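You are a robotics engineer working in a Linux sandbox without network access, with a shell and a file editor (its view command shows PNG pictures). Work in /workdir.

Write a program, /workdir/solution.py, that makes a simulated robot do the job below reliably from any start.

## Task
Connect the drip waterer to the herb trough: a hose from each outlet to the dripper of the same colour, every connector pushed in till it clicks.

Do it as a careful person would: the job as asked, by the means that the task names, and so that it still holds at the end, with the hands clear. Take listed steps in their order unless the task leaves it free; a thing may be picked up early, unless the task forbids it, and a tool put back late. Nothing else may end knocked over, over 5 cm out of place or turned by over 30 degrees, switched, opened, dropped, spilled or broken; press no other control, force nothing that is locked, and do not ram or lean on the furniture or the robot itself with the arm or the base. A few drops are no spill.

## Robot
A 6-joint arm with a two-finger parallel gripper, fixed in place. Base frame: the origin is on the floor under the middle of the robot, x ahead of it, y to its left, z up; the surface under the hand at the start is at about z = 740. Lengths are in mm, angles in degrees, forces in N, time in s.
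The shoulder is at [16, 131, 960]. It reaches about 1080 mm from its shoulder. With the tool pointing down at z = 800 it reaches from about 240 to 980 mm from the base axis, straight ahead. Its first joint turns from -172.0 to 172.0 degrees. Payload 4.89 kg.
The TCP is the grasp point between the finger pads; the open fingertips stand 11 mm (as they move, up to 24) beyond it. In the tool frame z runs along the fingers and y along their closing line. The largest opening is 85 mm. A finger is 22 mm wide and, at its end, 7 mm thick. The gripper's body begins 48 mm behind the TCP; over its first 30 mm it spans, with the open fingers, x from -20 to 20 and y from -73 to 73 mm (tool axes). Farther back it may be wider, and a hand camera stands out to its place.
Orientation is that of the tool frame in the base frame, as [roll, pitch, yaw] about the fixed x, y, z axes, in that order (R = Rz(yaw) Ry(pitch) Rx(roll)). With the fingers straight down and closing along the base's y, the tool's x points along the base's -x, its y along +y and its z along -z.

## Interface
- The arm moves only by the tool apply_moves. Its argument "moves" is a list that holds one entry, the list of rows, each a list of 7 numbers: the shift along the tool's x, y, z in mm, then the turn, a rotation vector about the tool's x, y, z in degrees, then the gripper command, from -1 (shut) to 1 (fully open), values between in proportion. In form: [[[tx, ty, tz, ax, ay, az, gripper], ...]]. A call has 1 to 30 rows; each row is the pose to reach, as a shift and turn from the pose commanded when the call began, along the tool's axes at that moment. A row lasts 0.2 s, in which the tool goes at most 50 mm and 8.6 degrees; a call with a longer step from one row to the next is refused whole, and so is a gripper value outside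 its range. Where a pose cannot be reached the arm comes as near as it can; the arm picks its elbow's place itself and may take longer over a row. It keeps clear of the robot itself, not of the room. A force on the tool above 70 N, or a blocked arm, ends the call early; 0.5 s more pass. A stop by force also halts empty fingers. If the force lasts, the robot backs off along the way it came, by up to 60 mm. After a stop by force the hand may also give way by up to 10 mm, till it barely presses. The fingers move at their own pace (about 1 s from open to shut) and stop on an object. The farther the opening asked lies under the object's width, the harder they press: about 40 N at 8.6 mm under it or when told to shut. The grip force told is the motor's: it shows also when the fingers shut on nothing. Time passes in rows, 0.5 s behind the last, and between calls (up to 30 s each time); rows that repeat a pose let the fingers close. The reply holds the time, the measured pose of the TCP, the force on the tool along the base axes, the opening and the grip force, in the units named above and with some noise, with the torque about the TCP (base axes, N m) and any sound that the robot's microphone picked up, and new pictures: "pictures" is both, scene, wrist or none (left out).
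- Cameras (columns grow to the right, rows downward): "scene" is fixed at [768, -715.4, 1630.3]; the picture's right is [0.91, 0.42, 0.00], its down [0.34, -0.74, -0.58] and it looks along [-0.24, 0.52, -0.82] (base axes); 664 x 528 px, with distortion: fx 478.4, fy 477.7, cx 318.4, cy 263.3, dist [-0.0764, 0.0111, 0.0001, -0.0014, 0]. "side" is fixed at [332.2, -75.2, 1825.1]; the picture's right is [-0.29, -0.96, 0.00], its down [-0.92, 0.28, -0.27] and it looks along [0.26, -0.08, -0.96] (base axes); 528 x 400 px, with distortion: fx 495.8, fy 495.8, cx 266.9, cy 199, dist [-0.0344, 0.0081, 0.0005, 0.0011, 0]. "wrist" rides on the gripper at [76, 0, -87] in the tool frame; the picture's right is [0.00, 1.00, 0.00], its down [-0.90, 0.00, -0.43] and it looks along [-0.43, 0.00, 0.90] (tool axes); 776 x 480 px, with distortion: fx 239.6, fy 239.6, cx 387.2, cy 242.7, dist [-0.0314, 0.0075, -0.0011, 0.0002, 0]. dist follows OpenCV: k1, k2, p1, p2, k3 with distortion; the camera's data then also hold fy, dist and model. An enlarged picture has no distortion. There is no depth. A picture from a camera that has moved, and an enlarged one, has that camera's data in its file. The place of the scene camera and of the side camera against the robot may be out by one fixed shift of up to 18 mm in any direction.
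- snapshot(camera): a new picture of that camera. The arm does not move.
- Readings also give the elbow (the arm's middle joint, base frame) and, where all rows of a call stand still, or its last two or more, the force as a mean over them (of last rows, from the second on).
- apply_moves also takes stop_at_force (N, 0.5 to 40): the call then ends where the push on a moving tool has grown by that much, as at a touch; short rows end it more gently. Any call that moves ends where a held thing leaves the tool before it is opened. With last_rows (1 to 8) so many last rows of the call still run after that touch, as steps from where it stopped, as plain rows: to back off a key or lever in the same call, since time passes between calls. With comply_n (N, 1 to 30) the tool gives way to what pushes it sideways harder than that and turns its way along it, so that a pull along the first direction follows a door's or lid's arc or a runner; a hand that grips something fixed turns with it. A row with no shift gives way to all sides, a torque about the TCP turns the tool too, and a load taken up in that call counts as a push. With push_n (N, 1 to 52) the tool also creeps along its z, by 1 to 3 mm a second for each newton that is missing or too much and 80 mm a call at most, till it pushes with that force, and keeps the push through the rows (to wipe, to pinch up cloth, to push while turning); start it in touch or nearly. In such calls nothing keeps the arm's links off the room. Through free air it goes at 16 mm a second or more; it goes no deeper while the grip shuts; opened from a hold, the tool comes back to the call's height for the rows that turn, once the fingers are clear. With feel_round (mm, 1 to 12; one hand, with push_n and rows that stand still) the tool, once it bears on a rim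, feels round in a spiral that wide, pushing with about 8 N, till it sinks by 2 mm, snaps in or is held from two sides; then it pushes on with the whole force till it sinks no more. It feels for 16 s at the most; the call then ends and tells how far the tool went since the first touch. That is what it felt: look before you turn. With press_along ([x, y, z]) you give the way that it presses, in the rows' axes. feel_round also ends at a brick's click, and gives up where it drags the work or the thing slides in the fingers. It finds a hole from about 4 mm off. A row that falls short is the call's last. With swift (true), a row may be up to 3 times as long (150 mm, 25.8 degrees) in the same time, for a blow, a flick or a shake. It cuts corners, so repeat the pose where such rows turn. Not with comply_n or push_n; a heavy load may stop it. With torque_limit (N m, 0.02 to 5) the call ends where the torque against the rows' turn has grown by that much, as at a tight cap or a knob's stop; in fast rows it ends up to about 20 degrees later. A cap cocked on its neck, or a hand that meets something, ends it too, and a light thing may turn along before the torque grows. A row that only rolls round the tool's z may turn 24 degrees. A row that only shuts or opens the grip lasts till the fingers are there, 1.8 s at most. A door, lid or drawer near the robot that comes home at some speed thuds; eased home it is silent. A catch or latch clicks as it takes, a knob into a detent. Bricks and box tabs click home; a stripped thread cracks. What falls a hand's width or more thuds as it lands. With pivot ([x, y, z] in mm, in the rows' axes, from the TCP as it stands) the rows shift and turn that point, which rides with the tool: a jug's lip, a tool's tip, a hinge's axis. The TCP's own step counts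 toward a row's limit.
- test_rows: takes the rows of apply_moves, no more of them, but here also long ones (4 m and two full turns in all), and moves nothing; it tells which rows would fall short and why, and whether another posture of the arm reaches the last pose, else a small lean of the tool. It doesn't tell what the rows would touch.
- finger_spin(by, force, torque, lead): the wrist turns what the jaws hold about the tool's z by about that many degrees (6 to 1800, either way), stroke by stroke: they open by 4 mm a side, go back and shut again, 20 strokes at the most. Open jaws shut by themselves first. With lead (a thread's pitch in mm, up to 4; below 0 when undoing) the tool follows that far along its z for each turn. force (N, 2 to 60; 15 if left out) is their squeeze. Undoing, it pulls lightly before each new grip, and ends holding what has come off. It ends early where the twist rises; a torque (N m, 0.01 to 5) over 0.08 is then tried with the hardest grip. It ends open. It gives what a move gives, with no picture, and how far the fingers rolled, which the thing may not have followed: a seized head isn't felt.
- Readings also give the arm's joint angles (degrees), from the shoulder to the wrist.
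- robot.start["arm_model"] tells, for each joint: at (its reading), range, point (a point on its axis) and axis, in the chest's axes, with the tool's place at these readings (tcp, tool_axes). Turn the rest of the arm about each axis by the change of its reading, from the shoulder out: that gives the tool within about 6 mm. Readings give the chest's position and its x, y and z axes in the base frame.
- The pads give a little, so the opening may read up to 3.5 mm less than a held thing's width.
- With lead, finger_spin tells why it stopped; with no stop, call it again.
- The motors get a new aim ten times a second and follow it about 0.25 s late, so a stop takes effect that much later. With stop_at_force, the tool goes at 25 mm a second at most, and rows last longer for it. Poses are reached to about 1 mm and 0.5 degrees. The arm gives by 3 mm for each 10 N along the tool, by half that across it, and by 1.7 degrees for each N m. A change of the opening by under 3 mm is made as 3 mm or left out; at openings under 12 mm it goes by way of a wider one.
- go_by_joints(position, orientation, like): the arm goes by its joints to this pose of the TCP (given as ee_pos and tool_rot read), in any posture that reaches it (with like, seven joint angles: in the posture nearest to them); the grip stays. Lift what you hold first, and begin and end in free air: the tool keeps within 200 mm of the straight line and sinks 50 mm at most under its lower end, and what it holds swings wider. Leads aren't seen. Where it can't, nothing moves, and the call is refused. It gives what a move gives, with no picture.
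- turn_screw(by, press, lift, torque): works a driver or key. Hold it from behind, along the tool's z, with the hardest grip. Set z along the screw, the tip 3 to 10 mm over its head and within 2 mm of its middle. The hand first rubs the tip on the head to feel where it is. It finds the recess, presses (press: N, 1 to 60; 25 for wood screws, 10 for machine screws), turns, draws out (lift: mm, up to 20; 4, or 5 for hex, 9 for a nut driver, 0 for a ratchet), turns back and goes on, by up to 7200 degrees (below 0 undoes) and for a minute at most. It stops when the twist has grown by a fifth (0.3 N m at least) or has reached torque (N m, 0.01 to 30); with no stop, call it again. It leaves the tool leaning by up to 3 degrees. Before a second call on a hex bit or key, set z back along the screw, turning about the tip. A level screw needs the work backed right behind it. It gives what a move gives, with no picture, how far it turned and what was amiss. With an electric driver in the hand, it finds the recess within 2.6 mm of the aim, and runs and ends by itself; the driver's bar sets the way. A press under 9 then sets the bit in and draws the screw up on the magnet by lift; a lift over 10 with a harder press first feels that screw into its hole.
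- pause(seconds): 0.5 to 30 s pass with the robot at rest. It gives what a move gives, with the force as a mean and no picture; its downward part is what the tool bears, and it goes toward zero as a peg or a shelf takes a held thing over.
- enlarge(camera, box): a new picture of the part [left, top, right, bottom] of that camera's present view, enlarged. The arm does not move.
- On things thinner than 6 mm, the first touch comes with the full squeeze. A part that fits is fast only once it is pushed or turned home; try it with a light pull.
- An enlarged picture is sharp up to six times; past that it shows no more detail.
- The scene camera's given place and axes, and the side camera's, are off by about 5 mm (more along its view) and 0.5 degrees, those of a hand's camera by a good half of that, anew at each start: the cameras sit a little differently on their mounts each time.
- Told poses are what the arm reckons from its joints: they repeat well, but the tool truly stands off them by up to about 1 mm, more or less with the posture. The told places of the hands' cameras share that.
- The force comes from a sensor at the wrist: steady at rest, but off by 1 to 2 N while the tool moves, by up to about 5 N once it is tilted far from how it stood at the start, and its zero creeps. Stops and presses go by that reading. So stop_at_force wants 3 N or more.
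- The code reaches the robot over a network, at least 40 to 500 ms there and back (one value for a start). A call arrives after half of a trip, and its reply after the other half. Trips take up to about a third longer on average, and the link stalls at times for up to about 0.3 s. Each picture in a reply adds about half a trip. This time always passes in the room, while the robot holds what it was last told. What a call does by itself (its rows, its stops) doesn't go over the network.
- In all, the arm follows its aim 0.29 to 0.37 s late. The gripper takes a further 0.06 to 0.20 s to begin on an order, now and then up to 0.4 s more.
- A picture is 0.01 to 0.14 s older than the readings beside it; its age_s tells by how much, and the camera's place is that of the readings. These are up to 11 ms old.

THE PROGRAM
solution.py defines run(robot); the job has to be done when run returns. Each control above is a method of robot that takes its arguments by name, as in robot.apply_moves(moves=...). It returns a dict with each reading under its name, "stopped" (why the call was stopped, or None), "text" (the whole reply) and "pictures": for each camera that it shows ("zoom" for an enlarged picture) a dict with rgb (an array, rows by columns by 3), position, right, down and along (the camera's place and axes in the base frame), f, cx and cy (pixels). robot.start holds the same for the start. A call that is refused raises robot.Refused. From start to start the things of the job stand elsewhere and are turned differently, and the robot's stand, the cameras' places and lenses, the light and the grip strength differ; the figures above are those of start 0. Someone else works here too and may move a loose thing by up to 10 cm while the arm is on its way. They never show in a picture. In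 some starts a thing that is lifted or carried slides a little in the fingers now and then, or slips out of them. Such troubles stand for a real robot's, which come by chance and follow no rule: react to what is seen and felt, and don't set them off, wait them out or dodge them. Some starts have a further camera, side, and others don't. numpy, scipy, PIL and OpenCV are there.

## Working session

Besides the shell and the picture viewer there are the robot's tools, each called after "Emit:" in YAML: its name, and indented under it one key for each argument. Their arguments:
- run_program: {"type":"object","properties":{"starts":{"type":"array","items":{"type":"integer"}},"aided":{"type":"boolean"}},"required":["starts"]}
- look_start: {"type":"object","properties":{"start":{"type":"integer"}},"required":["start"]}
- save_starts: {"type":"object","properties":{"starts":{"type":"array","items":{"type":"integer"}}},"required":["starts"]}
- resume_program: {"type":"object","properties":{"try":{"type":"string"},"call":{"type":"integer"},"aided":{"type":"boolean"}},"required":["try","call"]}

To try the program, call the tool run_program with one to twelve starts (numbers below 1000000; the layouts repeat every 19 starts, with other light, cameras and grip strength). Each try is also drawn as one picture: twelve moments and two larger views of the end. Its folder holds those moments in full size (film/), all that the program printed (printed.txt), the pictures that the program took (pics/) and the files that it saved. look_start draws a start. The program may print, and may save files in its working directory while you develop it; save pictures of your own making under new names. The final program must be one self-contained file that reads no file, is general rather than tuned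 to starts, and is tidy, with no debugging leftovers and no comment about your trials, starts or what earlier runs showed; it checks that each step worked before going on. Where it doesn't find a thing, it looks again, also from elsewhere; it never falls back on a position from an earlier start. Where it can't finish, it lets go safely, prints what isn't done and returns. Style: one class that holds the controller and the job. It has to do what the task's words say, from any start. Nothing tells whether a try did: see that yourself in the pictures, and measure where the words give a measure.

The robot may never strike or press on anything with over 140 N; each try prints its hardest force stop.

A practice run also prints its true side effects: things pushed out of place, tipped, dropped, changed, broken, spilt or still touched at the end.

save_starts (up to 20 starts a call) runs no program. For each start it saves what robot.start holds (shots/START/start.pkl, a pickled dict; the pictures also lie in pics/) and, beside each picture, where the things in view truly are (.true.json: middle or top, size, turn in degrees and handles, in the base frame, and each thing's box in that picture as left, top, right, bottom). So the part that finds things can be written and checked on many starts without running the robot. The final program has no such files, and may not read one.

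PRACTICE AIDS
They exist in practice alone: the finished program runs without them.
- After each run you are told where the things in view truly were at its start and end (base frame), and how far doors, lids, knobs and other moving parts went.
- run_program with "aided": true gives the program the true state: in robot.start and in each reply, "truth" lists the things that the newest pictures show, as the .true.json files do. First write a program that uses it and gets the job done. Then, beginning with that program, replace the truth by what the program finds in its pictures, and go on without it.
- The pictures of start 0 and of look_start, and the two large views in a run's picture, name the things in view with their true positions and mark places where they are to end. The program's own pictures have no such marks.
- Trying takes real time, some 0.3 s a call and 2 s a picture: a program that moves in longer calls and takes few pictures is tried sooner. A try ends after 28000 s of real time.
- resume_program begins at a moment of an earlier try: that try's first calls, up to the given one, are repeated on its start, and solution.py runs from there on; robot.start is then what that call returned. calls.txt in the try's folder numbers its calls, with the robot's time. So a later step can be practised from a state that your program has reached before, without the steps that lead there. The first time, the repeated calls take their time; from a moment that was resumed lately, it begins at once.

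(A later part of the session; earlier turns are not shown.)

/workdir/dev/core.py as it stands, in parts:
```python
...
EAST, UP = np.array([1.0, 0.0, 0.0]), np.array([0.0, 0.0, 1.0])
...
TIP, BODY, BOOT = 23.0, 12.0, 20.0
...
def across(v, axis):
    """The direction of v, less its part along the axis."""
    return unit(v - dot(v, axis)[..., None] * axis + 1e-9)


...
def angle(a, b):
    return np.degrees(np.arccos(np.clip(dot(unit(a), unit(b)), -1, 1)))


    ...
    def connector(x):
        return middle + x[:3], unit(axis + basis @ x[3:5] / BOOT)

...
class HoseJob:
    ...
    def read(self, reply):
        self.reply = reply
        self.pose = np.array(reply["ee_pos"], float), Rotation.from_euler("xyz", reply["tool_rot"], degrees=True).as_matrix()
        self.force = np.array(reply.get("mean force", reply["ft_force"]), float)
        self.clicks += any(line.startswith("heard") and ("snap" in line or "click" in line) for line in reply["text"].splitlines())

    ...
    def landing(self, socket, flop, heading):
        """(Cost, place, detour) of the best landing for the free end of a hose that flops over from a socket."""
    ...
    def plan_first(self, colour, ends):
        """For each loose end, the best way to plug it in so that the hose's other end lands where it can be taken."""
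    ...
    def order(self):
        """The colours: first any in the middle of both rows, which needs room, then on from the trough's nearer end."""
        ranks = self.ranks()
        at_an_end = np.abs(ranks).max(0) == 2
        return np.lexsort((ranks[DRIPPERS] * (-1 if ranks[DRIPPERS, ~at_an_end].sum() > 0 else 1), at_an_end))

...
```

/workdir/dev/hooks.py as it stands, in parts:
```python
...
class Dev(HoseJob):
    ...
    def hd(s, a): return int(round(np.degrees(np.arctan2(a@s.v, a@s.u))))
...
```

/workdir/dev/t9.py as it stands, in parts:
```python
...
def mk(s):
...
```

```bash
cd /workdir; sed -n 850,1265p dev/core.py
```

```text
        shared = leg(0, 0, margin=3)
        positions = np.where(np.isfinite(shared)[..., None], positions, np.nan)
        shared = shared + sum(leg(back, up) for back, up in ((20, 0), (45, 0), (70, 0), (0, 45), (0, 100), (0, 160)))
        return np.array([shared + 0.01 * back + sum(leg(part, 0) for part in range(back, 70, -50))
                         + sum(leg(back, up) for up in range(50, 250 - back, 60)) for back in BACK_OFFS])

    def backed_off(self, pose, hoses):
        """The pose drawn back along the fingers to where the hand is free to rise."""
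        back = BACK_OFFS[self.way_costs(pose[0][None], pose[1][None], hoses).argmin()]
        return pose[0] - back * pose[1][:, 2], pose[1]

    def grips(self, connector, hoses):
        """Places, turns and costs [lean, way round] of the tool poses that hold a connector as deep as there is room."""
        sunk = max(self.top - OUTLET_HEIGHT + 6 - connector[0][2], 0) * UP  # it may lie off the board, on the table
        middle, axis = connector[0] + sunk, connector[1]
        headings = swung(across(-UP + 1e-3 * EAST, axis), axis, ROUNDS)
        depths = np.arange(-6, 7, 0.5)[:, None, None]
        positions, turns = grip_pose(middle, axis, headings, LEANS[:, None], depths)
        ends = lattice([-PAD_HALF, PAD_HALF], [-OPENING / 2 - 7, -7, 7, OPENING / 2 + 7], [FINGER_END]).reshape(-1, 3)
        gap = self.clearance(positions[..., None, :] + ends @ turns.swapaxes(-1, -2)).min(-1)
        bite = depths + PAD_HALF * np.cos(np.radians(LEANS))[:, None]
        cost = np.maximum(3 - gap, 0) + 0.5 * np.abs(depths - DEPTH) + 3 * np.maximum(6.5 - bite, 0)
        cost[(gap < 0.8) | (bite < 3.8)] = np.inf
        positions = np.take_along_axis(positions, cost.argmin(0)[None, :, :, None], 0)[0]
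        cost = cost.min(0) + self.way_costs(positions, turns, hoses).min(0) + 0.3 * np.abs(LEANS - 35)[:, None]
        for position, turn in self.failed:
            apart = np.linalg.norm(positions - position, axis=-1) / 40 + np.linalg.norm(turns - turn, axis=(2, 3)) / 0.8
            cost += 20 * np.exp(-apart ** 2)
        return positions - sunk, turns, cost

    def best_pair(self, grips, seats, extra):
        """(Cost, grip pose, pose at the socket) of the best two poses of the same lean, and the latter's way round."""
        first, last = (self.joints(*poses[:2])[0] for poses in (grips, seats))
        moved = np.nan_to_num(np.abs(first[:, :, None] - last[:, None]))
        cost = grips[2][:, :, None] + seats[2][:, None] + 0.015 * moved.sum(-1) + np.maximum(moved[..., 5] - 170, 0) + extra
        lean, grip, seat = np.unravel_index(cost.argmin(), cost.shape)
        return (cost.min(), (grips[0][lean, grip], grips[1][lean, grip]), (seats[0][lean, seat], seats[1][lean, seat])), seat

    def landing(self, socket, flop, heading):
        """(Cost, place, detour) of the best landing for the free end of a hose that flops over from a socket."""
        places = socket + (DETOURS[:, None] / 2 + LANDINGS) @ [flop, heading]
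        places[..., 2] = self.top - OUTLET_HEIGHT + TIP
        axis = unit(-UP - 0.25 * flop)
        headings = across(swung(flop, UP, np.arange(60, 301, 15)), axis)
        poses = grip_pose(places[:, :, None, None], axis, headings, np.array([[30], [35], [42]]), 0.0)
        rigid, soft = self.room(*poses, list(self.hoses.values()))
        middle, axes = self.row_frame(OUTLETS)
        cost = 100 / (1 + 2 * ((rigid > 1.5) & (soft > 0)).sum((2, 3))) + np.maximum((middle - places) @ axes[:, 0], 0)
        cost = cost.mean(1) + 0.5 * np.linalg.norm(DETOURS, axis=1)
        return cost.min(), places[cost.argmin()].mean(0), DETOURS[cost.argmin()] @ [flop, heading]

    def crossing(self, points):
        """How near points come to lying under or over a plugged hose, from 0 to 1."""
        if not self.hoses:
            return np.zeros(points.shape[:-1])
        return ramp(spatial.cKDTree(np.concatenate(list(self.hoses.values()))[:, :2]).query(points[..., :2])[0], 45, 10)

    def scarce(self, colour, place):
        """Whether the loose hoses on a place's side of the waterer are all needed by other colours."""
        middle, axes = self.row_frame(OUTLETS)
        side, *sides = np.sign((np.array([place] + [connector[0] for connector, _ in self.spares]) - middle) @ axes[:, 1])
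        wanted = np.sign(self.ranks().sum(0))[~self.filled.any(0) & (np.arange(5) != colour)]
        return sides.count(side) <= 2 * (wanted == side).sum()

    def neighbours(self, hose):
        """The middles of the connectors of the other loose hoses."""
        return np.reshape([connector[0] for connector, other in self.spares if not same_hose(other, hose)], (-1, 3))

    def plan_first(self, colour, ends):
        """For each loose end, the best way to plug it in so that the hose's other end lands where it can be taken."""
        arches, plans = list(self.hoses.values()), [[] for _ in ends]
        grips = [self.grips(connector, arches + [hose[6:]]) for connector, hose in ends]
        for row, socket in enumerate(self.sockets[:, colour]):
            seats = self.grips((socket + BODY * UP, -UP), arches)
            for side in 1, -1:
                landings = [self.landing(socket, side * turn[:, 1], across(turn[:, 2], UP)) if cost < np.inf else (cost, socket, UP)
                            for turn, cost in zip(seats[1][0], seats[2].min(0))]
                awkward, places, detours = map(np.array, zip(*landings))
                for (connector, hose), grip, options in zip(ends, grips, plans):
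                    twist = np.abs(carry_yaws(connector, grip, seats))
                    curl = side * grip[1][0, :, :, 1] @ (hose.mean(0) - connector[0])
                    jostles = (np.linalg.norm(self.neighbours(hose) - hose[-1], axis=1) < 50).any()
                    cost = (awkward + 50 * self.crossing(np.linspace(hose[-1], places, 20)).max(0)
                            + 40 * self.scarce(colour, connector[0]) + 12 * jostles + np.where(curl >= 0, 0, np.inf)[:, None]
                            + 0.03 * twist + 0.2 * np.maximum(twist - 100, 0)
                            + np.interp(np.linalg.norm(connector[0] - socket), [25, 35, 635], [-100, 0, 40]))
                    pair, way = self.best_pair(grip, seats, cost)
                    options.append(Plan(*pair, row, connector, hose, places[way], detours[way]))
        return [min(options, key=lambda plan: plan.cost) for options in plans]

    def plan_second(self, colour, ends):
        """For each place of a hose's free end, the best way to plug it in so that the hose does not wind round the hand."""
        row, others, plans = self.filled[:, colour].argmin(), self.others(colour), []
        plugged, socket = self.sockets[[1 - row, row], colour]
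        seats = self.grips((socket + BODY * UP, -UP), others)
        for connector, hose in ends:
            grips = self.grips(connector, others + [hose[6:]])
            twist, towards = carry_yaws(connector, grips, seats), plugged - connector[0]
            before = yaw_between(-grips[1][..., 2], towards)[..., None] % 360
            after = before + yaw_between(towards, plugged - socket) - twist
            wound = sum(np.maximum(np.abs(bearing - 180) - 120, 0) for bearing in (before, after))
            cost = (0.03 * np.abs(after - before) + 0.05 * np.abs(after - 180) + 0.3 * wound
                    + 0.5 * np.maximum(LEANS - 35, 0)[:, None, None])
            plans.append(Plan(*self.best_pair(grips, seats, cost)[0], row, connector, hose))
        return plans

    def better_places(self, colour, connector, hose):
        """A loose end as it would lie on the free places beside the waterer."""
        middle, axes = self.row_frame(OUTLETS)
        places = middle + PARKING @ axes.T + (7 + 16 * abs(connector[1][2]) - OUTLET_HEIGHT) * UP
        taken = self.others(colour) + [other for _, other in self.spares if not same_hose(other, hose)]
        free = self.clearance(places + 40 * UP) > 30
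        if taken:
            free &= spatial.distance.cdist(places[:, :2], np.concatenate(taken)[:, :2]).min(1) > 35
        for plug in self.sockets[self.filled[:, colour], colour]:
            free &= np.linalg.norm(places - plug, axis=1) < 0.65 * HOSE_LENGTH
        shifts = sorted((shift for shift in places[free] - connector[0] if 30 < np.linalg.norm(shift) < 260), key=np.linalg.norm)
        fading = ramp(np.arange(len(hose)), len(hose), 10)[:, None]
        return [((connector[0] + shift, connector[1]), hose + fading * shift) for shift in shifts[:5]]

    def carry_way(self, start, goal, held):
        """The way that takes a held connector straight to a goal, yawing the short way round if the joints allow."""
        pitch = Rotation.align_vectors([goal[1] @ held[1]], [start[1] @ held[1]])[0].as_rotvec()
        yaw = Rotation.from_matrix(goal[1] @ (Rotation.from_rotvec(pitch).as_matrix() @ start[1]).T).as_rotvec()[2]
        first, last = (position + turn @ held[0] for position, turn in (start, goal))
        for yaw in yaw, yaw - np.copysign(2 * np.pi, yaw):
            def way(share):
                turns = (Rotation.from_rotvec(share * yaw * UP) * Rotation.from_rotvec(share * pitch)).as_matrix() @ start[1]
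                return first + share * (last - first) - turns @ held[0], turns
            poses = way(np.linspace(0, 1, 60)[:, None])
            if self.reaches(*poses).all() and np.abs(np.diff(self.joints(*poses)[0], axis=0)).max() < 30:
                return way
        return None

    # ---------------------------------------------------------------- handling a connector

    def holding(self):
        return self.opening == 0 and 10.5 < self.reply["width"] < 17

    def approach(self, grip, hoses):
        """Brings the open fingers to just before a grip pose."""
        before, near = self.backed_off(grip, hoses), grip[0] - BACK_OFFS[0] * grip[1][:, 2]
        self.opening = OPENING
        if not (self.travel(*self.highest(*before)) and self.descend(*before) and self.go(near, step=5, stop_at_force=9)):
            raise Trouble("the hand met something on its way to a hose", grip)
        self.settle()

    def pinch(self, grip):
        """Goes on to a grip pose and shuts the fingers."""
        self.go(*grip, step=5, rest=1, stop_at_force=7)
        if np.linalg.norm(self.aim[0] - grip[0]) > 7:
            raise Trouble("the fingers met something beside a hose", grip)
        self.set_opening(0)
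        self.taken_at = self.aim

    def take(self, connector, hose, grip, hoses):
        """Grips a connector, if it still is where it was seen; gives it in the tool frame."""
        self.approach(grip, hoses + [hose[6:]])
        view = self.enlarge(connector[0], 45)
        (middle, _), met = fit_connector([view], *connector, FAR_EDGES, FAR_FIT)
        ray, shift = unit(middle - view["position"]), middle - connector[0]
        shift -= ray * (shift[2] / ray[2] if ray[2] < -0.5 else shift @ ray)
        if met < 0.5:
            raise Trouble("a connector is not to be seen where it was", grip)
        if np.linalg.norm(shift) > 7:
            raise Trouble("a connector is no longer where it was seen")
        beside = (self.neighbours(hose) - connector[0] - shift) @ grip[1]
        beside = beside[np.hypot(beside[:, 0], beside[:, 2]) < 30, 1]
        between = -np.sign(beside) @ np.clip((OPENING + 7 - np.abs(beside)) / 2, 0, 10)  # puts a finger midway to a close neighbour
        self.pinch((grip[0] + shift + between * grip[1][:, 1], grip[1]))
        if not self.holding():
            raise Trouble("the fingers missed a connector", grip)
        return self.check_hold(((connector[0] + shift - self.pose[0]) @ self.pose[1], connector[1] @ self.pose[1]))

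    def lay_aside(self, colour, connector, hose, shift):
        """Shifts a loose end, held by its connector or else by its hose; tells whether there was a hold for it."""
        holds = [(0, connector)] + [(i, (hose[i], unit(hose[i - 1] - hose[i + 1]))) for i in (6, 12, 18) if i + 1 < len(hose)]
        options = []
        for (i, (middle, axis)), sign in itertools.product(holds, (1, -1)):
            hoses = self.others(colour) + [hose[i + 8:]]
            positions, turns, costs = self.grips((middle, sign * axis), hoses)
            costs += self.way_costs(positions + shift + 10 * UP, turns, self.others(colour)).min(0) + i
            best = np.unravel_index(costs.argmin(), costs.shape)
            options.append((costs[best], (positions[best], turns[best]), hoses))
        cost, grip, hoses = min(options, key=lambda option: option[0])
        if cost == np.inf:
            return False
        self.approach(grip, hoses)
        self.pinch(grip)
        way, lifts = np.linspace(0, shift * [1, 1, 0], 12), np.array([12, 50, 120])[:, None, None] * UP
        costs = self.pose_costs(grip[0] + lifts + way, grip[1], self.others(colour)) + 0.002 * lifts[..., 2]
        costs += 5 * np.maximum(12 - self.clearance(connector[0] + lifts + way), 0)
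        lifted = grip[0] + lifts[np.nan_to_num(costs, nan=99, posinf=99).sum(1).argmin(), 0]
        if self.go(lifted, step=5, stop_at_force=6):
            self.go(lifted + shift * [1, 1, 0], step=5, stop_at_force=6)
        self.go(np.append(self.aim[0][:2], grip[0][2] + shift[2] + 2), step=4, stop_at_force=4)
        self.let_go(self.others(colour))
        return True

    def check_hold(self, held):
        """Sees how the connector sits in the fingers."""
        if not self.holding():
            raise Trouble("a connector slipped out of the fingers")
        seen, met = self.fit_held(self.enlarge(self.pose[0] + self.pose[1] @ (held[0] + 1.5 * held[1]), 31), held)
        held = held[0] * [1, 0, 1], unit(held[1] * [1, 0, 1])
        slid = np.linalg.norm(seen[0] - held[0] + TIP * (seen[1] - held[1]))
        self.held = seen if met > min(0.5 + 0.02 * slid, 0.76) else held
        return self.held

    def check_room(self, position, turn):
        if not self.room(position[None], turn, [])[0] > -6:
            raise Trouble("a connector has turned too far in the fingers", self.taken_at)

    def plan_carry(self, held, goal, hoses, tether, hang):
        """Two ways, up and across, that bring a held connector over a goal.

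        The hose's other end is either plugged in at `tether` or dangles at `hang` in the tool frame.
        """
        position, turn = self.aim
        upright = Rotation.align_vectors([goal[1] @ held[1]], [turn @ held[1]])[0].as_matrix() @ turn
        first, last = position + turn @ held[0], goal[0] + goal[1] @ held[0]
        tree = spatial.cKDTree(np.concatenate(hoses + [np.zeros((1, 3))]))
        plans, share = [], np.linspace(0, 1, 30)[:, None]
        for level, tipped in itertools.product(np.arange(max(first[2] + LIFT, last[2]), self.top + 420, 25), (upright, turn)):
            start, end = (np.append(first[:2], level) - tipped @ held[0], tipped), (goal[0] + (level - last[2]) * UP, goal[1])
            ways = (straight((position + LIFT * UP, turn), start),
                    self.carry_way(start, end, held) or self.sweep(start, end, min(start[0][2], end[0][2])))
            positions, turns = (np.concatenate(both) for both in zip(ways[0](share[::3]), ways[1](share)))
            rigid, soft = self.room(positions, turns, hoses)
            tips, boots = (positions + turns @ (held[0] + along * held[1]) for along in (TIP, -BOOT))
            rigid = np.nan_to_num(np.minimum(rigid, self.clearance(tips) - 3), nan=-30)
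            soft = np.minimum(soft, tree.query(tips)[0] - 8)[10:]
            cost = 10 * np.maximum(8 - rigid, 0).max() + 0.2 * np.clip(12 - soft, 0, 25).sum() + 0.03 * level
            if tether is not None:
                cost += 0.5 * max(np.linalg.norm(boots - tether, axis=1).max() - 0.72 * HOSE_LENGTH, 0)
            if hang is not None:
                dangling = (positions + turns @ hang)[10:] - TIP * UP
                cost += np.maximum(20 - self.clearance(dangling), 0).clip(0, 30).max() + 8 * (tipped is turn)
                cost += 40 * (self.crossing(dangling) * (dangling[:, 2] < self.top + ARCH_HEIGHT)).max()
            plans.append((cost, ways))
        return min(plans, key=lambda plan: plan[0])[1]

    def carry(self, held, goals, hoses, tether=None, hang=None):
        """Lifts a held connector over what is in the way and lowers it to one goal after the other."""
        up, over = self.plan_carry(held, goals[0], hoses, tether, hang)
        rows = paced(straight(self.aim, up(0)), 12) + paced(up, 15, 5) + paced(over, 20, 4)
        guard = {"stop_at_force": 6} if self.filled.any() else {}
        if not (self.follow(rows, **guard) and all(self.descend(*goal) for goal in goals)):
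            raise Trouble("a connector was lost or stopped on its way", self.taken_at)
        self.settle()

    def press(self, force, floor):
        """Pushes down in short steps till a click is heard, the force is reached or the tool is down at a height."""
        clicks = self.clicks
        while self.clicks == clicks and self.force[2] < force and self.pose[0][2] > floor and self.aim[0][2] > floor - 15:
            if not self.go(self.aim[0] - 2.2 * UP, rest=2) or not self.holding():
                raise Trouble("a connector slipped while it was pushed")
        return self.clicks > clicks

    def insert(self, held, heading, socket):
        """Feels for the hole round the place where it was seen, then pushes the connector in till it clicks."""
        sideways, sunk = np.cross(UP, heading), 0
        for pecks in PECKS[:1], PECKS[:7], PECKS[7:]:
            held = self.check_hold(held)
            self.check_room(*holding_pose(held, heading, socket - BODY * UP))
            for ahead, aside in pecks:
                position, turn = holding_pose(held, heading, socket + ahead * heading + aside * sideways)
                self.go(position + 2 * UP, turn, step=8, rest=2)
                zero = self.force[2]
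                if self.press(zero + 8, position[2] - 9):
                    return
                entered = position[2] - self.pose[0][2] > 3
                if entered and self.force[2] > zero + 4 and self.push_home(zero, position[2] - 15, heading):
                    return
                self.go(position + 2 * UP, step=8)
                if entered:
                    sunk += 1
                    break
            self.go(*holding_pose(held, heading, socket + HOVER * UP), step=8)
            self.settle()
            if sunk > 1:
                break
        raise Trouble("a connector did not click in", self.aim)

    def push_home(self, zero, floor, heading):
        """Pushes an entered connector on; if it binds, leans on it a little from either side."""
        entered = self.aim[0]
        for ahead in 2, -2, 0:
            if self.press(zero + 29, floor):
                return True
            self.go(entered + ahead * heading, step=3, rest=2)
        return False

    def let_go(self, hoses):
        """Opens the fingers and draws the hand back and up, out from under any hose that catches it."""
        self.go(*self.pose, rest=1)
        self.set_opening(OPENING)
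        self.go(*self.backed_off(self.aim, hoses), step=3, stop_at_force=4)
        for swing in 0, 70, -70, 130, -130, 180:
            if not self.reply["stopped"]:
                self.go(*self.highest(*self.aim), step=4, stop_at_force=4)
            if not self.reply["stopped"]:
                break
            if self.room(self.aim[0][None] - 25 * UP, self.aim[1][None], [])[0] > 5:
                self.go(self.aim[0] - 25 * UP, step=5, stop_at_force=4)
            self.go(self.aim[0] + 60 * swung(across(-self.aim[1][:, 2], UP), UP, swing), step=3, stop_at_force=4)

    def recover(self):
        """Sets down what the hand holds, where it was taken, and gets the hand clear."""
        hoses = list(self.hoses.values())
        if self.holding() and np.linalg.norm(self.aim[0] - self.taken_at[0]) > 10:
            with contextlib.suppress(Trouble):
                self.carry(self.held, [(self.taken_at[0] + 15 * UP, self.taken_at[1])], hoses)
            if self.holding():
                self.go(np.append(self.aim[0][:2], self.top - OUTLET_HEIGHT), step=2, stop_at_force=4)
        if self.aim[0][2] < self.top + CLEAR_HEIGHT - 60 or self.opening == 0:
            self.let_go(hoses)

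    # ---------------------------------------------------------------- the job

    def order(self):
        """The colours: first any in the middle of both rows, which needs room, then on from the trough's nearer end."""
        ranks = self.ranks()
        at_an_end = np.abs(ranks).max(0) == 2
        return np.lexsort((ranks[DRIPPERS] * (-1 if ranks[DRIPPERS, ~at_an_end].sum() > 0 else 1), at_an_end))

    def colour_name(self, colour):
        hue = 360 * colorsys.rgb_to_hsv(*self.colours[OUTLETS, colour] / self.white)[0]
        return min(HUES, key=lambda name: abs((HUES[name] - hue + 180) % 360 - 180))

    def plug(self, colour, plan):
        """Takes a connector, brings it to its socket and clicks it in."""
        others, socket, heading = self.others(colour), self.sockets[plan.row, colour], across(plan.seat[1][:, 2], UP)
        held = self.take(plan.connector, plan.hose, plan.grip, others)
        hover, turn = holding_pose(held, heading, socket + HOVER * UP)
        self.check_room(hover, turn)
        if plan.landing is None:
            self.carry(held, [(hover, turn)], others, tether=self.sockets[1 - plan.row, colour] + (BODY + BOOT) * UP)
        else:
            hang = held[0] + ((plan.landing - plan.detour / 2 - socket) * [1, 1, 0] - HANG * UP) @ turn
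            goals = hover + TOUCH_DOWN * UP + plan.detour, hover + TOUCH_DOWN * UP, hover
            self.carry(held, [(goal, turn) for goal in goals], others, hang=hang)
        view = self.enlarge(socket, 30)
        if angle(view["position"] - socket, UP) < 72 and self.bareness(view, plan.row, colour) < 0.25:
            raise Trouble("a socket is covered or no longer where it was seen", plan.seat)
        self.insert(held, heading, socket)
        self.filled[plan.row, colour] = True
        self.let_go(others)

    def choose(self, colour, ends, planner):
        """The best plan for any of these loose ends. Where that is awkward, an end is laid in a better place instead."""
        best = min(planner(colour, ends), key=lambda plan: plan.cost)
        if best.cost > AWKWARD:
            moves = [(end, moved) for end in ends for moved in self.better_places(colour, *end)]
            plans = planner(colour, [moved for _, moved in moves])
            shifts = [moved[0][0] - end[0][0] for end, moved in moves]
            costs = [plan.cost + 35 + 0.1 * np.linalg.norm(shift) for plan, shift in zip(plans, shifts)]
            for i in np.argsort(costs)[:6]:
                if costs[i] < best.cost and self.lay_aside(colour, *moves[i][0], shifts[i]):
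                    raise Trouble("a loose end had to be laid in a better place")
        if best.cost == np.inf:
            raise Trouble("no loose end lies where it can be taken")
        return best

    def plug_first_end(self, colour):
        if not self.spares:
            self.find_spares()
        plan = self.choose(colour, self.spares, self.plan_first)
        self.plug(colour, plan)
        self.spares = [spare for spare in self.spares if not same_hose(spare[1], plan.hose)]
        self.hoses[colour], self.free_ends[colour] = plan.landing[None], plan.landing

    def plug_second_end(self, colour):
        self.plug(colour, self.choose(colour, [self.find_free_end(colour)], self.plan_second))
        self.inspect()

    def connect_all(self):
        """Works through the colours; one that keeps failing is left till the others are done."""
        order, failures = self.order(), np.zeros(5, int)
        while left := [colour for colour in order if not self.filled[:, colour].all() and failures[colour] < TRIES]:
            colour = min(left, key=lambda colour: 2 * failures[colour] // TRIES)
            try:
                (self.plug_second_end if self.filled[:, colour].any() else self.plug_first_end)(colour)
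            except Trouble as trouble:
                print(f"{self.colour_name(colour).capitalize()} hose: {trouble}; looking again.")
                failures[colour] += 1
                self.failed += trouble.poses
                self.recover()
                if not self.filled[:, colour].any():
                    self.spares = []
                self.inspect()

    def report(self):
        if not self.sockets.any():
            print("Not done: no hose is connected.")
            return
        for colour in range(5):
            name = self.colour_name(colour)
            for row in np.flatnonzero(~self.filled[:, colour]):
                print(f"Not done: the {name} {('outlet', 'dripper')[row]} has no hose.")
            if self.filled[:, colour].all():
                print(f"The {name} hose has clicked in at both ends" + ("." if self.joined[colour] else ", but was not seen all along."))

    def run(self):
        try:
            self.find_sockets()
            self.connect_all()
        except (Trouble, self.robot.Refused) as trouble:
            print(f"Stopping: {trouble}.")
            self.recover()
        self.report()


def run(robot):
    HoseJob(robot).run()
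```

```bash
cd /workdir; cat dev/hooks.py dev/mk.sh dev/lg.sh dev/t9.py dev/t13.py dev/off.py dev/ed.py; ls runs
```

```text
# ======================= development only
import pickle, time, traceback
np.set_printoptions(precision=1, suppress=True, linewidth=250, legacy='1.25')
Z = UP
CAP = 5
LOG = open('log.txt', 'w')
def say(*a): print(*a, file=LOG, flush=True)
class Spy:
    def __init__(s, robot): s.r = robot; s.start = robot.start; s.Refused = robot.Refused; s.n = 0; s.truth = None; s.loud = False; s.meta = open('meta.pkl', 'wb'); s.fmax = 0
    def __getattr__(s, name):
        def call(**kw):
            rep = getattr(s.r, name)(**kw); s.n += 1
            if rep.get('truth'): s.truth = rep['truth']
            if name == 'apply_moves':
                extra = [l for l in rep['text'].split('\n') if l.split(':')[0] not in ('time','ee_pos','tool_rot','ft_force','torque','width','finger_force','joint angles','elbow','chest position','chest axes',"joints allow a turn about the tool's z of",'mean force')]
                say(f'{"   " if extra or s.loud else "  ."}#{s.n} t{rep["time"]} p', np.array(rep['ee_pos']), 'F', rep.get('mean force', rep['ft_force']), 'w', rep['width'], 'q', np.round(rep['joint angles']).astype(int), extra or '')
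            for c in rep.get('pictures', {}).values():
                c['id'] = s.n; d = {k: v for k, v in c.items() if k != 'rgb'}; d['truth'] = rep.get('truth'); pickle.dump(d, s.meta); s.meta.flush()
            return rep
        return call
def dump(job, name, **kw):
    d = {k: v for k, v in vars(job).items() if k not in ('robot', 'reply', 'balls')}; d['lens'] = {k: v for k, v in d['lens'].items() if k != 'picture'}; d['lens']['rgb'] = np.zeros(d['lens']['rgb'].shape[:2] + (0,))
    d['reply'] = {k: v for k, v in job.reply.items() if k != 'pictures'}
    pickle.dump((d, kw), open(f'{job.robot.n:04d}_{name}.pkl', 'wb'))
def ids(views): return [v['id'] for v in views]
class Dev(HoseJob):
    def __init__(s, robot):
        super().__init__(Spy(robot)); s.W, s.u, s.v = np.zeros(3), EAST, np.cross(Z, EAST)
    def bo(s, P): return np.stack([(P-s.W)@s.u, (P-s.W)@s.v, P[..., 2]], -1).round().astype(int)
    def hd(s, a): return int(round(np.degrees(np.arctan2(a@s.v, a@s.u))))
    def find_sockets(s):
        super().find_sockets(); s.W, A = s.row_frame(0); s.u, s.v = A[:, 0], np.cross(Z, A[:, 0]); s.say('shoulder', s.bo(s.shoulder))
    def say(s, *a): say(f'#{s.robot.n} t{s.reply["time"]:.0f}', *a)
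    def near(s, m):
        ts = [t for t in s.robot.truth or [] if t['name'] == 'hose connector']
        if not ts: return ''
        t = min(ts, key=lambda t: np.linalg.norm(t['centre'] - m)); return f'err {(m - t["centre"]).round()} tilt {t["tilt"]}'
    def survey(s, target, *a, **k):
        r = super().survey(target, *a, **k); dump(s, 'survey', target=target, views=[ids(x) for x in r]); s.say('survey', s.bo(target), len(r[0])); return r
    def note_spares(s, place):
        super().note_spares(place); s.say('spares', [(*s.bo(c[0]).tolist(), len(h) * 6) for c, h in s.spares])
    def find_connectors(s, *a):
        r = super().find_connectors(*a); s.say('cands', [(round(float(l), 2), round(float(m), 2)) for l, m, c in r]); return r
    def find_free_end(s, colour):
        (m, a), h = r = super().find_free_end(colour)
        s.say('B', s.bo(m), 'tilt %.0f' % angle(a, -Z), 'dir', s.hd(a), s.near(m + 1.5 * a), len(h) * 6 - 6, s.bo(h[::17]).tolist()); return r
    def inspect(s):
        super().inspect(); s.say('inspect', s.filled.astype(int).tolist(), s.joined.astype(int), {int(c): (len(h) * 6, *s.bo(h[len(h) // 2]).tolist()) for c, h in s.hoses.items()}); say('  sockets', (s.sockets.mean(1)), s.mount)
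    def choose(s, colour, ends, planner):
        first = planner.__name__ == 'plan_first'; dump(s, 'plan1' if first else 'plan2', colour=colour, ends=ends); p = super().choose(colour, ends, planner)
        s.say('PLAN1' if first else 'PLAN2', s.colour_name(colour), 'OD'[p.row], 'from', s.bo(p.connector[0]), 'lean %.0f' % angle(p.grip[1][:, 2], p.connector[1]), 'g', s.hd(p.grip[1][:, 2]), 'h', s.hd(p.seat[1][:, 2]), *(('land', s.bo(p.landing)[:2], 'detour %.0f' % np.linalg.norm(p.detour)) if first else ()), 'cost %.0f' % p.cost); return p
    def lay_aside(s, colour, con, hose, shift):
        r = super().lay_aside(colour, con, hose, shift); s.say('LAY', s.bo(con[0]), '->', s.bo(con[0] + shift), r, r and s.bo(s.taken_at[0])); return r
    def fit_held(s, view, held):
        dump(s, 'held', held=held, pic=view['id']); (m, a), met = r = super().fit_held(view, held)
        s.say('held', m, 'lean %.1f' % np.degrees(np.arctan2(a[0], a[2])), 'dtip', m + 23 * a - held[0] - 23 * held[1], 'met %.2f' % met, s.near(s.pose[0] + s.pose[1] @ (m + 1.5 * a))); return r
    def enlarge(s, target, radius):
        v = super().enlarge(target, radius)
        if radius == 45: dump(s, 'approach', pic=v['id'], target=target)
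        return v
    def insert(s, *a):
        s.robot.loud = True; n = s.robot.n
        try: super().insert(*a); s.say('CLICK after', s.robot.n - n, 'calls')
        finally: s.robot.loud = False
    def recover(s):
        s.say('TROUBLE', traceback.format_exc().strip().split('\n')[-1].split('Trouble: ')[-1]); super().recover(); s.bad = getattr(s, 'bad', 0) + 1
        if s.bad >= CAP or s.reply['time'] > 2700: s.inspect(); raise KeyboardInterrupt
    def track_row(s, views, row):
        r = super().track_row(views, row)
        if r: s.say('ROW MOVED', row, s.bo(s.sockets[row]).tolist())
        return r
    def bareness(s, view, row, colour):
        r = super().bareness(view, row, colour); say(f'  bare #{view["id"]} {row} {colour} filled {s.filled[row, colour]} {r:.2f}'); return r
    def follow(s, poses, **k):
        r = super().follow(poses, **k)
        if not r: s.say('STOP in', '<'.join(f.name for f in traceback.extract_stack()[-2:-5:-1]), s.bo(s.pose[0]), s.force, str(s.reply['stopped'] or s.reply['text'].split('out of reach')[-1][37:90])[:50])
        return r
def run(robot):
    job = Dev(robot)
    try: job.run()
    except KeyboardInterrupt: job.say('CAPPED')
    except Exception: say('CRASH', traceback.format_exc()); raise
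    job.say('END', job.filled.sum(), job.joined.sum(), 'cpu %.0f' % time.process_time())
cd /workdir; cat dev/core.py dev/hooks.py > solution.py; python3 -c "import ast;ast.parse(open('solution.py').read())"
# lg.sh run [from] [to]
grep -v '^ ' $1/log.txt | grep -v ' survey \| cands ' | sed -n "${2:-1},${3:-999}p" | cut -c1-${W:-210}
exec(open('/workdir/dev/off.py').read())
def mk(s):
    W,u,v=L[s]; d=pickle.load(open(f'/workdir/shots/{s}/start.pkl','rb')); R=type('R',(),{'start':d}); j=HoseJob(R)
    P=lambda a,b,z:W*[1,1,0]+a*u+b*v+z*Z
    j.sockets=np.array([[P(0,b,836) for b in (-40,40,-80,80,0)],[P(161,b,837) for b in (-140,-70,0,70,140)]]); j.top=836.
    for a,b in ((404,364),(324,284),(244,204),(-221,-261),(-311,-351)):
        for p,q in ((a,b),(b,a)):
            h=np.array([P(x,p,755) for x in range(-6,170,6)]+[P(175+20*np.sin(t),(p+q)/2+(p-q)/2*np.cos(t),755) for t in np.linspace(0,np.pi,10)]+[P(x,q,755) for x in range(168,-7,-6)])
            j.spares.append(((P(-26,p,758),-u),h))
    return j,W,u,v,P
def cr(j,held,goal,hoses,tether,hang):
    up,ov=j.plan_carry(held,goal,hoses,tether,hang); sh=np.linspace(0,1,30)[:,None]; bad=sum((~j.reaches(*w(sh))).sum() for w in (up,ov)); p,t=up(1)
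    return ('' if (t@held[1])[2]<-.999 else '*')+(f' BAD{bad}' if bad else '')
if __name__=='__main__':
  for s in map(int,sys.argv[1:]):
    j,W,u,v,P=mk(s); hd=lambda a:int(round(np.degrees(np.arctan2(a@v,a@u)))); out=f'L{s:2d} '; t=time.time()
    def lay(colour,con,hose,shift):
        global out; out+=f' LAY v{(con[0]-W)@v:.0f}>{(con[0]+shift-W)@u:.0f},{(con[0]+shift-W)@v:.0f}'; k=[i for i,x in enumerate(j.spares) if x[0] is con]
        if k: j.spares[k[0]]=((con[0]+shift,con[1]),hose+shift*np.linspace(1,0,len(hose))[:,None])
        return bool(k)
    j.lay_aside=lay
    for c in j.order():
        try: p=j.choose(c,j.spares,j.plan_first)
        except Trouble: p=j.choose(c,j.spares,j.plan_first)
        cost,grip,seat,row,con,hose,B,det=p
        S=j.sockets[row,c]; f=across(B-S,Z)
        out+=f'| {"byprg"[c]} {"OD"[row]} v{(con[0]-W)@v:.0f} l{angle(grip[1][:,2],con[1]):.0f} h{hd(seat[1][:,2])} d{np.linalg.norm(det):.0f} ({(B-W)@u:.0f},{(B-W)@v:.0f}) c{cost:.0f}'
        H=across(seat[1][:,2],Z); held=((con[0]-grip[0])@grip[1],con[1]@grip[1]); j.aim=grip; hv=holding_pose(held,H,S+60*Z+det); out+=cr(j,held,hv,list(j.hoses.values()),None,held[0]+((B-det/2-S)*[1,1,0]-175*Z)@hv[1])
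        j.spares=[x for x in j.spares if np.linalg.norm(x[0][0]-con[0])>1 and np.linalg.norm(x[0][0]-hose[-1])>25]; j.filled[row,c]=True
        ax=unit(-Z-.3*f); t_=np.linspace(0,1,68)[:,None]; a,b=S+32*Z,B-20*ax
        j.hoses[c]=(1-t_)**3*a+3*t_*(1-t_)**2*(a+200*Z+20*f)+3*t_**2*(1-t_)*(b-300*ax)+t_**3*b
        cost,grip,seat=j.choose(c,[((B,ax),j.hoses[c][::-1])],j.plan_second)[:3]; out+=f' > g{hd(grip[1][:,2])} h{hd(seat[1][:,2])} c{cost:.0f}'
        held=((B-grip[0])@grip[1],ax@grip[1]); j.aim=grip; out+=cr(j,held,holding_pose(held,across(seat[1][:,2],Z),j.sockets[1-row,c]+20*Z),[h for k,h in j.hoses.items() if k!=c],S+32*Z,None)
        j.filled[:,c]=True; a,b=j.sockets[:,c]+32*Z; r=np.linspace(0,np.pi,68)[:,None]; n=across(np.cross(b-a,Z),Z); j.hoses[c]=a+(b-a)*(1-np.cos(r))/2+np.sin(r)*(150*Z+20*n*np.sign(n@f))
    print(out,'%.0fs'%(time.time()-t),flush=True)
exec(open('/workdir/dev/off.py').read())
for run,n in zip(sys.argv[1::2],sys.argv[2::2]):
    j,kw=load('runs/'+run,n+'_plan2'); W,u,v,bo,hd=jb(j); c=kw['colour']; row=j.filled[:,c].argmin(); con=kw['con'] if 'con' in kw else kw['ends'][0][0]
    print(run,'shoulder',bo(j.shoulder),'B',bo(con[0]),'sock',bo(j.sockets[row,c]),{int(k):bo(h[len(h)//2]).tolist() for k,h in j.hoses.items()})
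    others=j.others(c)
    g=j.grips(con,others+[j.hoses[c][:-6]]); s=j.grips((j.sockets[row,c]+BODY*UP,-UP),others)
    for name,x in (('grip',g),('seat',s)):
        ax=con[1] if name=='grip' else -Z
        H=hd(x[1][0,:,:,2]-dot(x[1][0,:,:,2],ax)[:,None]*ax); o=np.argsort(H); o=o[np.isfinite(x[2][:3].min(0))[o]]; print(name,' '.join('%4d'%h for h in H[o]))
        for l in (1,): 
            print('%4d'%LEANS[l],' '.join('%4.0f'%k if np.isfinite(k) else '   .' if j.reaches(p,t) else '   r' for k,p,t in zip(x[2][l][o],x[0][l][o],x[1][l][o])))
            if name=='seat':
              for lab,legs in (('at',[(0,0)]),('up',[(0,k) for k in range(0,200,20)]),('b70',[(70,k) for k in range(0,200,20)]+[(35,0)]),('b170',[(170,k) for k in range(0,120,20)]+[(k,0) for k in range(0,170,20)])):
                print('%4s'%lab,' '.join('%4.0f'%k for k in np.min([j.room(x[0][l][o]-b*x[1][l][o][:,:,2]+k*Z,x[1][l][o],others)[1] for b,k in legs],0)))
exec(open('/workdir/dev/core.py').read())
import pickle,time,glob,sys
np.set_printoptions(precision=1, suppress=True, linewidth=220); Z=UP
L=pickle.load(open('/workdir/dev/layouts.pkl','rb'))
def board(run):
    W,u,v=L[int(run.rstrip('/').split('start')[-1])%19]
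    return W,u,v,(lambda P:np.stack([(P-W)@u,(P-W)@v,P[...,2]],-1)),(lambda a:np.stack([a@u,a@v,a[...,2]],-1))
def load(run,name):
    d,kw=pickle.load(open(glob.glob(f'{run}/*{name}*.pkl')[0],'rb')); j=HoseJob.__new__(HoseJob); vars(j).update(d); j.balls=hand_balls(); return j,kw
_M={}
def meta(run):
    if run not in _M:
        _M[run]={}; f=open(run+'/meta.pkl','rb')
        try:
            while 1: d=pickle.load(f); _M[run][d['id']]=d
        except EOFError: pass
    return _M[run]
def pic(run,j,i):
    d=dict(meta(run)[i]); d['rgb']=cv2.imread(sorted((p for p in glob.glob(f'{run}/pics/*.png') if '/000_' not in p),key=lambda p:int(p.split('/')[-1].split('_')[0]))[list(meta(run)).index(i)])[...,::-1].copy(); return j.prepare(j.view_of(d,j.mount))
def draw(view,conns=(),hoses=(),looks=False):
    im=(view['looks'][...,::-1][...,[0,2,1]]*255).astype(np.uint8).copy() if looks else view['rgb'][...,::-1].copy()
    for m,a in conns:
        for p,q in outline(view,m,a,FAR_EDGES): cv2.line(im,tuple(np.int32(np.clip(p,-2000,3000)*16)),tuple(np.int32(np.clip(q,-2000,3000)*16)),(255,0,255),1,cv2.LINE_AA,4)
    for k,h in enumerate(hoses):
        for p in project(view,h): cv2.circle(im,tuple(np.int32(np.clip(p,-99,3000))),1,[(0,255,255),(255,255,0),(0,0,255),(0,255,0),(255,128,255),(255,255,255)][k%6],-1)
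    return im
def show(ims,cols=3,width=1500):
    w=width//cols; h=int(w*.62); out=[]
    for im in ims:
        s=min(w/im.shape[1],h/im.shape[0]); r=cv2.resize(im,None,fx=s,fy=s,interpolation=cv2.INTER_AREA); o=np.zeros((h,w,3),np.uint8); o[:r.shape[0],:r.shape[1]]=r[:h,:w]; out.append(o)
    while len(out)%cols: out.append(out[0]*0)
    cv2.imwrite('/tmp/m.png',np.vstack([np.hstack(out[i:i+cols]) for i in range(0,len(out),cols)]))
def crop(view,conns,half=32,size=300,looks=False,lines=True):
    m=conns[0][0]; q=project(view,m); k=size/(2*half*view['f']/np.linalg.norm(m-view['position']))
    M=np.array([[k,0,size/2-k*q[0]],[0,k,size/2-k*q[1]]])
    src=(view['looks'][...,[2,0,1]]*255).astype(np.uint8) if looks else view['rgb'][...,::-1].copy()
    im=cv2.warpAffine(src,M,(size,size),flags=cv2.INTER_CUBIC)
    for n,(m,a) in enumerate(conns if lines else []):
        for p,r in outline(view,m,a,FAR_EDGES)*k+M[:,2]: cv2.line(im,tuple(np.int32(p*16)),tuple(np.int32(r*16)),[(255,0,255),(0,255,0),(255,255,0)][n%3],1,cv2.LINE_AA,4)
    return im
def jb(j):
    W,A=j.row_frame(0); A=A.copy(); A[:,1]=np.cross(Z,A[:,0]); u,v=A[:,0],A[:,1]
    return W,u,v,(lambda P:np.stack([(P-W)@u,(P-W)@v,P[...,2]],-1).round().astype(int)),(lambda a:np.round(np.degrees(np.arctan2(a@v,a@u))).astype(int))
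import re
def sub(s, old, new):
    assert s.count(old) == 1, (s.count(old), old[:60]); return s.replace(old, new)
def method(s, name, new):
    m = re.search(r'    def ' + name + r'\(.*?(?=\n\n    (?:def |# ---|@)|\n\n\ndef )', s, re.S); assert m, name
    return s[:m.start()] + new.strip('\n') + s[m.end():]
def load(): return open('/workdir/dev/core.py').read()
def save(s):
    compile(s, 'core', 'exec'); open('/workdir/dev/core.py', 'w').write(s)
002_start6
003_start6
004_start6
005_start6
006_start1
006_start10
006_start14
006_start3
007_start12
007_start2
007_start7
007_start9
008_start0
008_start1
008_start10
008_start12
008_start13
008_start14
008_start15
008_start16
008_start18
008_start2
008_start3
008_start6
009_start7
010_start0
010_start13
010_start3
011_start11
011_start6
012_start19
012_start21
012_start22
012_start26
012_start28
012_start32
013_start38
013_start40
013_start41
013_start43
013_start45
013_start46
013_start47
013_start49
013_start53
013_start55
```

```bash
cd /workdir; cat > dev/t15.py <<'E'
import sys
src=open('/workdir/dev/t9.py').read().split("if __name__")[0]; exec(src)
def breakdown(j,colour,hd,W,u,v):
    arches=list(j.hoses.values()); ends=j.spares
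    grips=[j.grips(c,arches+[h[6:]]) for c,h in ends]
    print('grip min',[(int((c[0]-W)@v),round(float(g[2].min()))if np.isfinite(g[2].min()) else None) for (c,h),g in zip(ends,grips)])
    for row,socket in enumerate(j.sockets[:,colour]):
        seats=j.grips((socket+BODY*UP,-UP),arches)
        H=np.array([hd(t[:,2]) for t in seats[1][0]]); o=np.argsort(H); ok=np.isfinite(seats[2].min(0)); o=o[ok[o]]
        print('OD'[row],'head ',' '.join('%4d'%h for h in H[o])); print('  seat ',' '.join('%4.0f'%h for h in seats[2].min(0)[o]))
        for side in 1,-1:
            ls=[j.landing(socket,side*seats[1][0][k][:,1],across(seats[1][0][k][:,2],UP)) for k in o]
            print('  l%+d  '%side,' '.join('%4.0f'%l[0] for l in ls)); print('   det ',' '.join('%4.0f'%np.linalg.norm(l[2]) for l in ls))
            print('   u   ',' '.join('%4.0f'%((l[1]-W)@u) for l in ls)); print('   v   ',' '.join('%4.0f'%((l[1]-W)@v) for l in ls))
    for p in j.plan_first(colour,ends): print('  plan v%.0f'%((p.connector[0]-W)@v),'OD'[p.row],'h',hd(p.seat[1][:,2]),'c%.0f'%p.cost, 'lean %.0f'%angle(p.grip[1][:,2],p.connector[1]))
s=int(sys.argv[1]); k=int(sys.argv[2])
j,W,u,v,P=mk(s); hd=lambda a:int(round(np.degrees(np.arctan2(a@v,a@u))))
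print('shoulder',(j.shoulder-W)@u,(j.shoulder-W)@v)
for n,c in enumerate(j.order()):
    if n==k: breakdown(j,c,hd,W,u,v); break
    p=min(j.plan_first(c,j.spares),key=lambda p:p.cost); con,hose=p.connector,p.hose
    j.spares=[x for x in j.spares if np.linalg.norm(x[0][0]-con[0])>1 and np.linalg.norm(x[0][0]-hose[-1])>25]
    f=across(p.landing-j.sockets[p.row,c],Z)
    j.filled[:,c]=True; a,b=j.sockets[:,c]+32*Z; r=np.linspace(0,np.pi,68)[:,None]; n=across(np.cross(b-a,Z),Z); j.hoses[c]=a+(b-a)*(1-np.cos(r))/2+np.sin(r)*(150*Z+20*n*np.sign(n@f))
E
export OMP_NUM_THREADS=1; (python3 dev/t15.py 2 0 > /tmp/a.txt &  python3 dev/t15.py 9 2 > /tmp/b.txt; wait); cat /tmp/a.txt /tmp/b.txt
```

```text
shoulder -663.3647601264685 232.7703407392463
grip min [(404, 15), (364, 14), (324, 14), (284, 14), (243, 14), (203, 14), (-221, 18), (-261, 20), (-311, 22), (-351, 26)]
O head  -176 -161 -146 -131 -116 -101  -86  -71  -56  -41  -26  -11    4   19   34   49   64   79   94  109  124  169
  seat     6    4    2    1    1    1    1    1    1    1    1    1    1    1    1    1    1    1    1    1    4    6
  l+1    118  104  100  100  100  100   68   67   98   86   41   28   24   31   54   74   90   76   71   73   72  135
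   det     0    0    0    0    0    0  100   40   40  100   64   40   40   40   40   40   40    0    0    0    0    0
   u     -18   -0   18   35   50   61   95   89   85   51   36   39   17   -6  -29  -50  -68  -61  -68  -70  -68  -35
   v     -28  -30  -28  -21  -10    5   63   46   69  124  119  120  128  129  125  114   99   75   58   40   22  -21
  l-1     42   66   85   78   73   72   70   96  108  127  110  100  100  100  100  100  100  100   77   64   91   30
   det    64  100   64    0    0    0    0   50   64    0    0    0    0    0    0    0    0    0  100  100   40   40
   u      -3  -14  -46  -65  -70  -70  -65  -64  -73  -27   -9    9   27   43   56   65   70   70   98   97   60   -5
   v     127  137  113   67   49   31   13   21   -6  -25  -30  -30  -25  -16   -3   13   31   49   29   54  107  129
D head   -56  -41  -26  -11    4   19   34   49   64
  seat     3    1    1    1    1    1    1    2   10
  l+1    100  100  100  100  100  100  100  100   88
   det     0    0    0    0    0    0    0    0   64
   u     229  222  211  196  179  161  143  126   82
   v     -52  -35  -20   -9   -2    0   -2   -9  -34
  l-1     24   37   54   88  100  100  100  100  100
   det    40   64  100  100    0    0    0    0    0
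   u     101  102  102  125  188  204  217  226  231
   v    -137 -133 -149 -161 -135 -126 -113  -97  -79
  plan v404 D h -56 c96 lean 50
  plan v364 O h 4 c68 lean 50
  plan v324 D h -56 c89 lean 50
  plan v284 O h 4 c75 lean 45
  plan v244 D h -56 c72 lean 50
  plan v204 O h 4 c70 lean 45
  plan v-221 D h 34 c191 lean 70
  plan v-261 O h 19 c130 lean 75
  plan v-311 O h 49 cinf lean 30
  plan v-351 O h 49 cinf lean 30
shoulder -572.0632350413086 180.96893732299833
grip min [(324, 9), (284, 9), (244, 9), (204, 14), (-310, 16), (-350, 17)]
O head  -175 -160 -115 -100  -85  -70  -55  -10    5   20   35   50   65   80   95  110  125  170
  seat    54   58   64   43   24   26   38   10    6    6    4    2    1    1    4    9   26   71
  l+1     19    5    7   29   93  100  100  100  100  105  119  106   93   77   73   76   77   36
   det     0    0    0   40   40    0    0    0    0    0    0   64   40    0    0    0    0    0
   u     -17    1   51   81   88   70   68   34   17   -1  -19  -68  -69  -62  -68  -70  -68  -34
   v    -148 -150 -129 -118  -95  -79  -61  -18  -12  -10  -12  -26  -23  -46  -63  -81  -99 -142
  l-1    128  141   74   74   71   63   45    2    2    2   23   26   40   60  100  100  100  110
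   det     0   40    0    0    0    0    0    0    0    0   40   40   64  100    0    0    0    0
   u     -28  -51  -70  -70  -65  -55  -42   10   28   44   68   81   77   92   65   55   42  -10
   v     -15   -6  -72  -90 -108 -124 -137 -150 -145 -135 -138 -119 -119 -114  -52  -36  -23  -10
D head   -55  -40  -25  -10    5   20   35   50   65
  seat     9   24   73  102   35   44   58   64   75
  l+1    100  100  100  100  100  100  100  100  100
   det     0    0    0    0    0    0    0    0    0
   u     229  221  210  195  178  160  142  125  110
   v      19   36   51   62   68   70   68   60   49
  l-1    100  100  100  100  100  100  100  100  100
   det     0    0    0    0    0    0    0    0    0
   u     119  135  153  171  189  205  218  227  231
   v     -57  -66  -70  -70  -65  -55  -42  -26   -8
  plan v324 O h 5 c149 lean 35
  plan v284 O h 95 c156 lean 35
  plan v244 O h 5 c132 lean 35
  plan v204 O h 95 c168 lean 40
  plan v-311 O h 65 c139 lean 55
  plan v-351 O h 95 c125 lean 60
```

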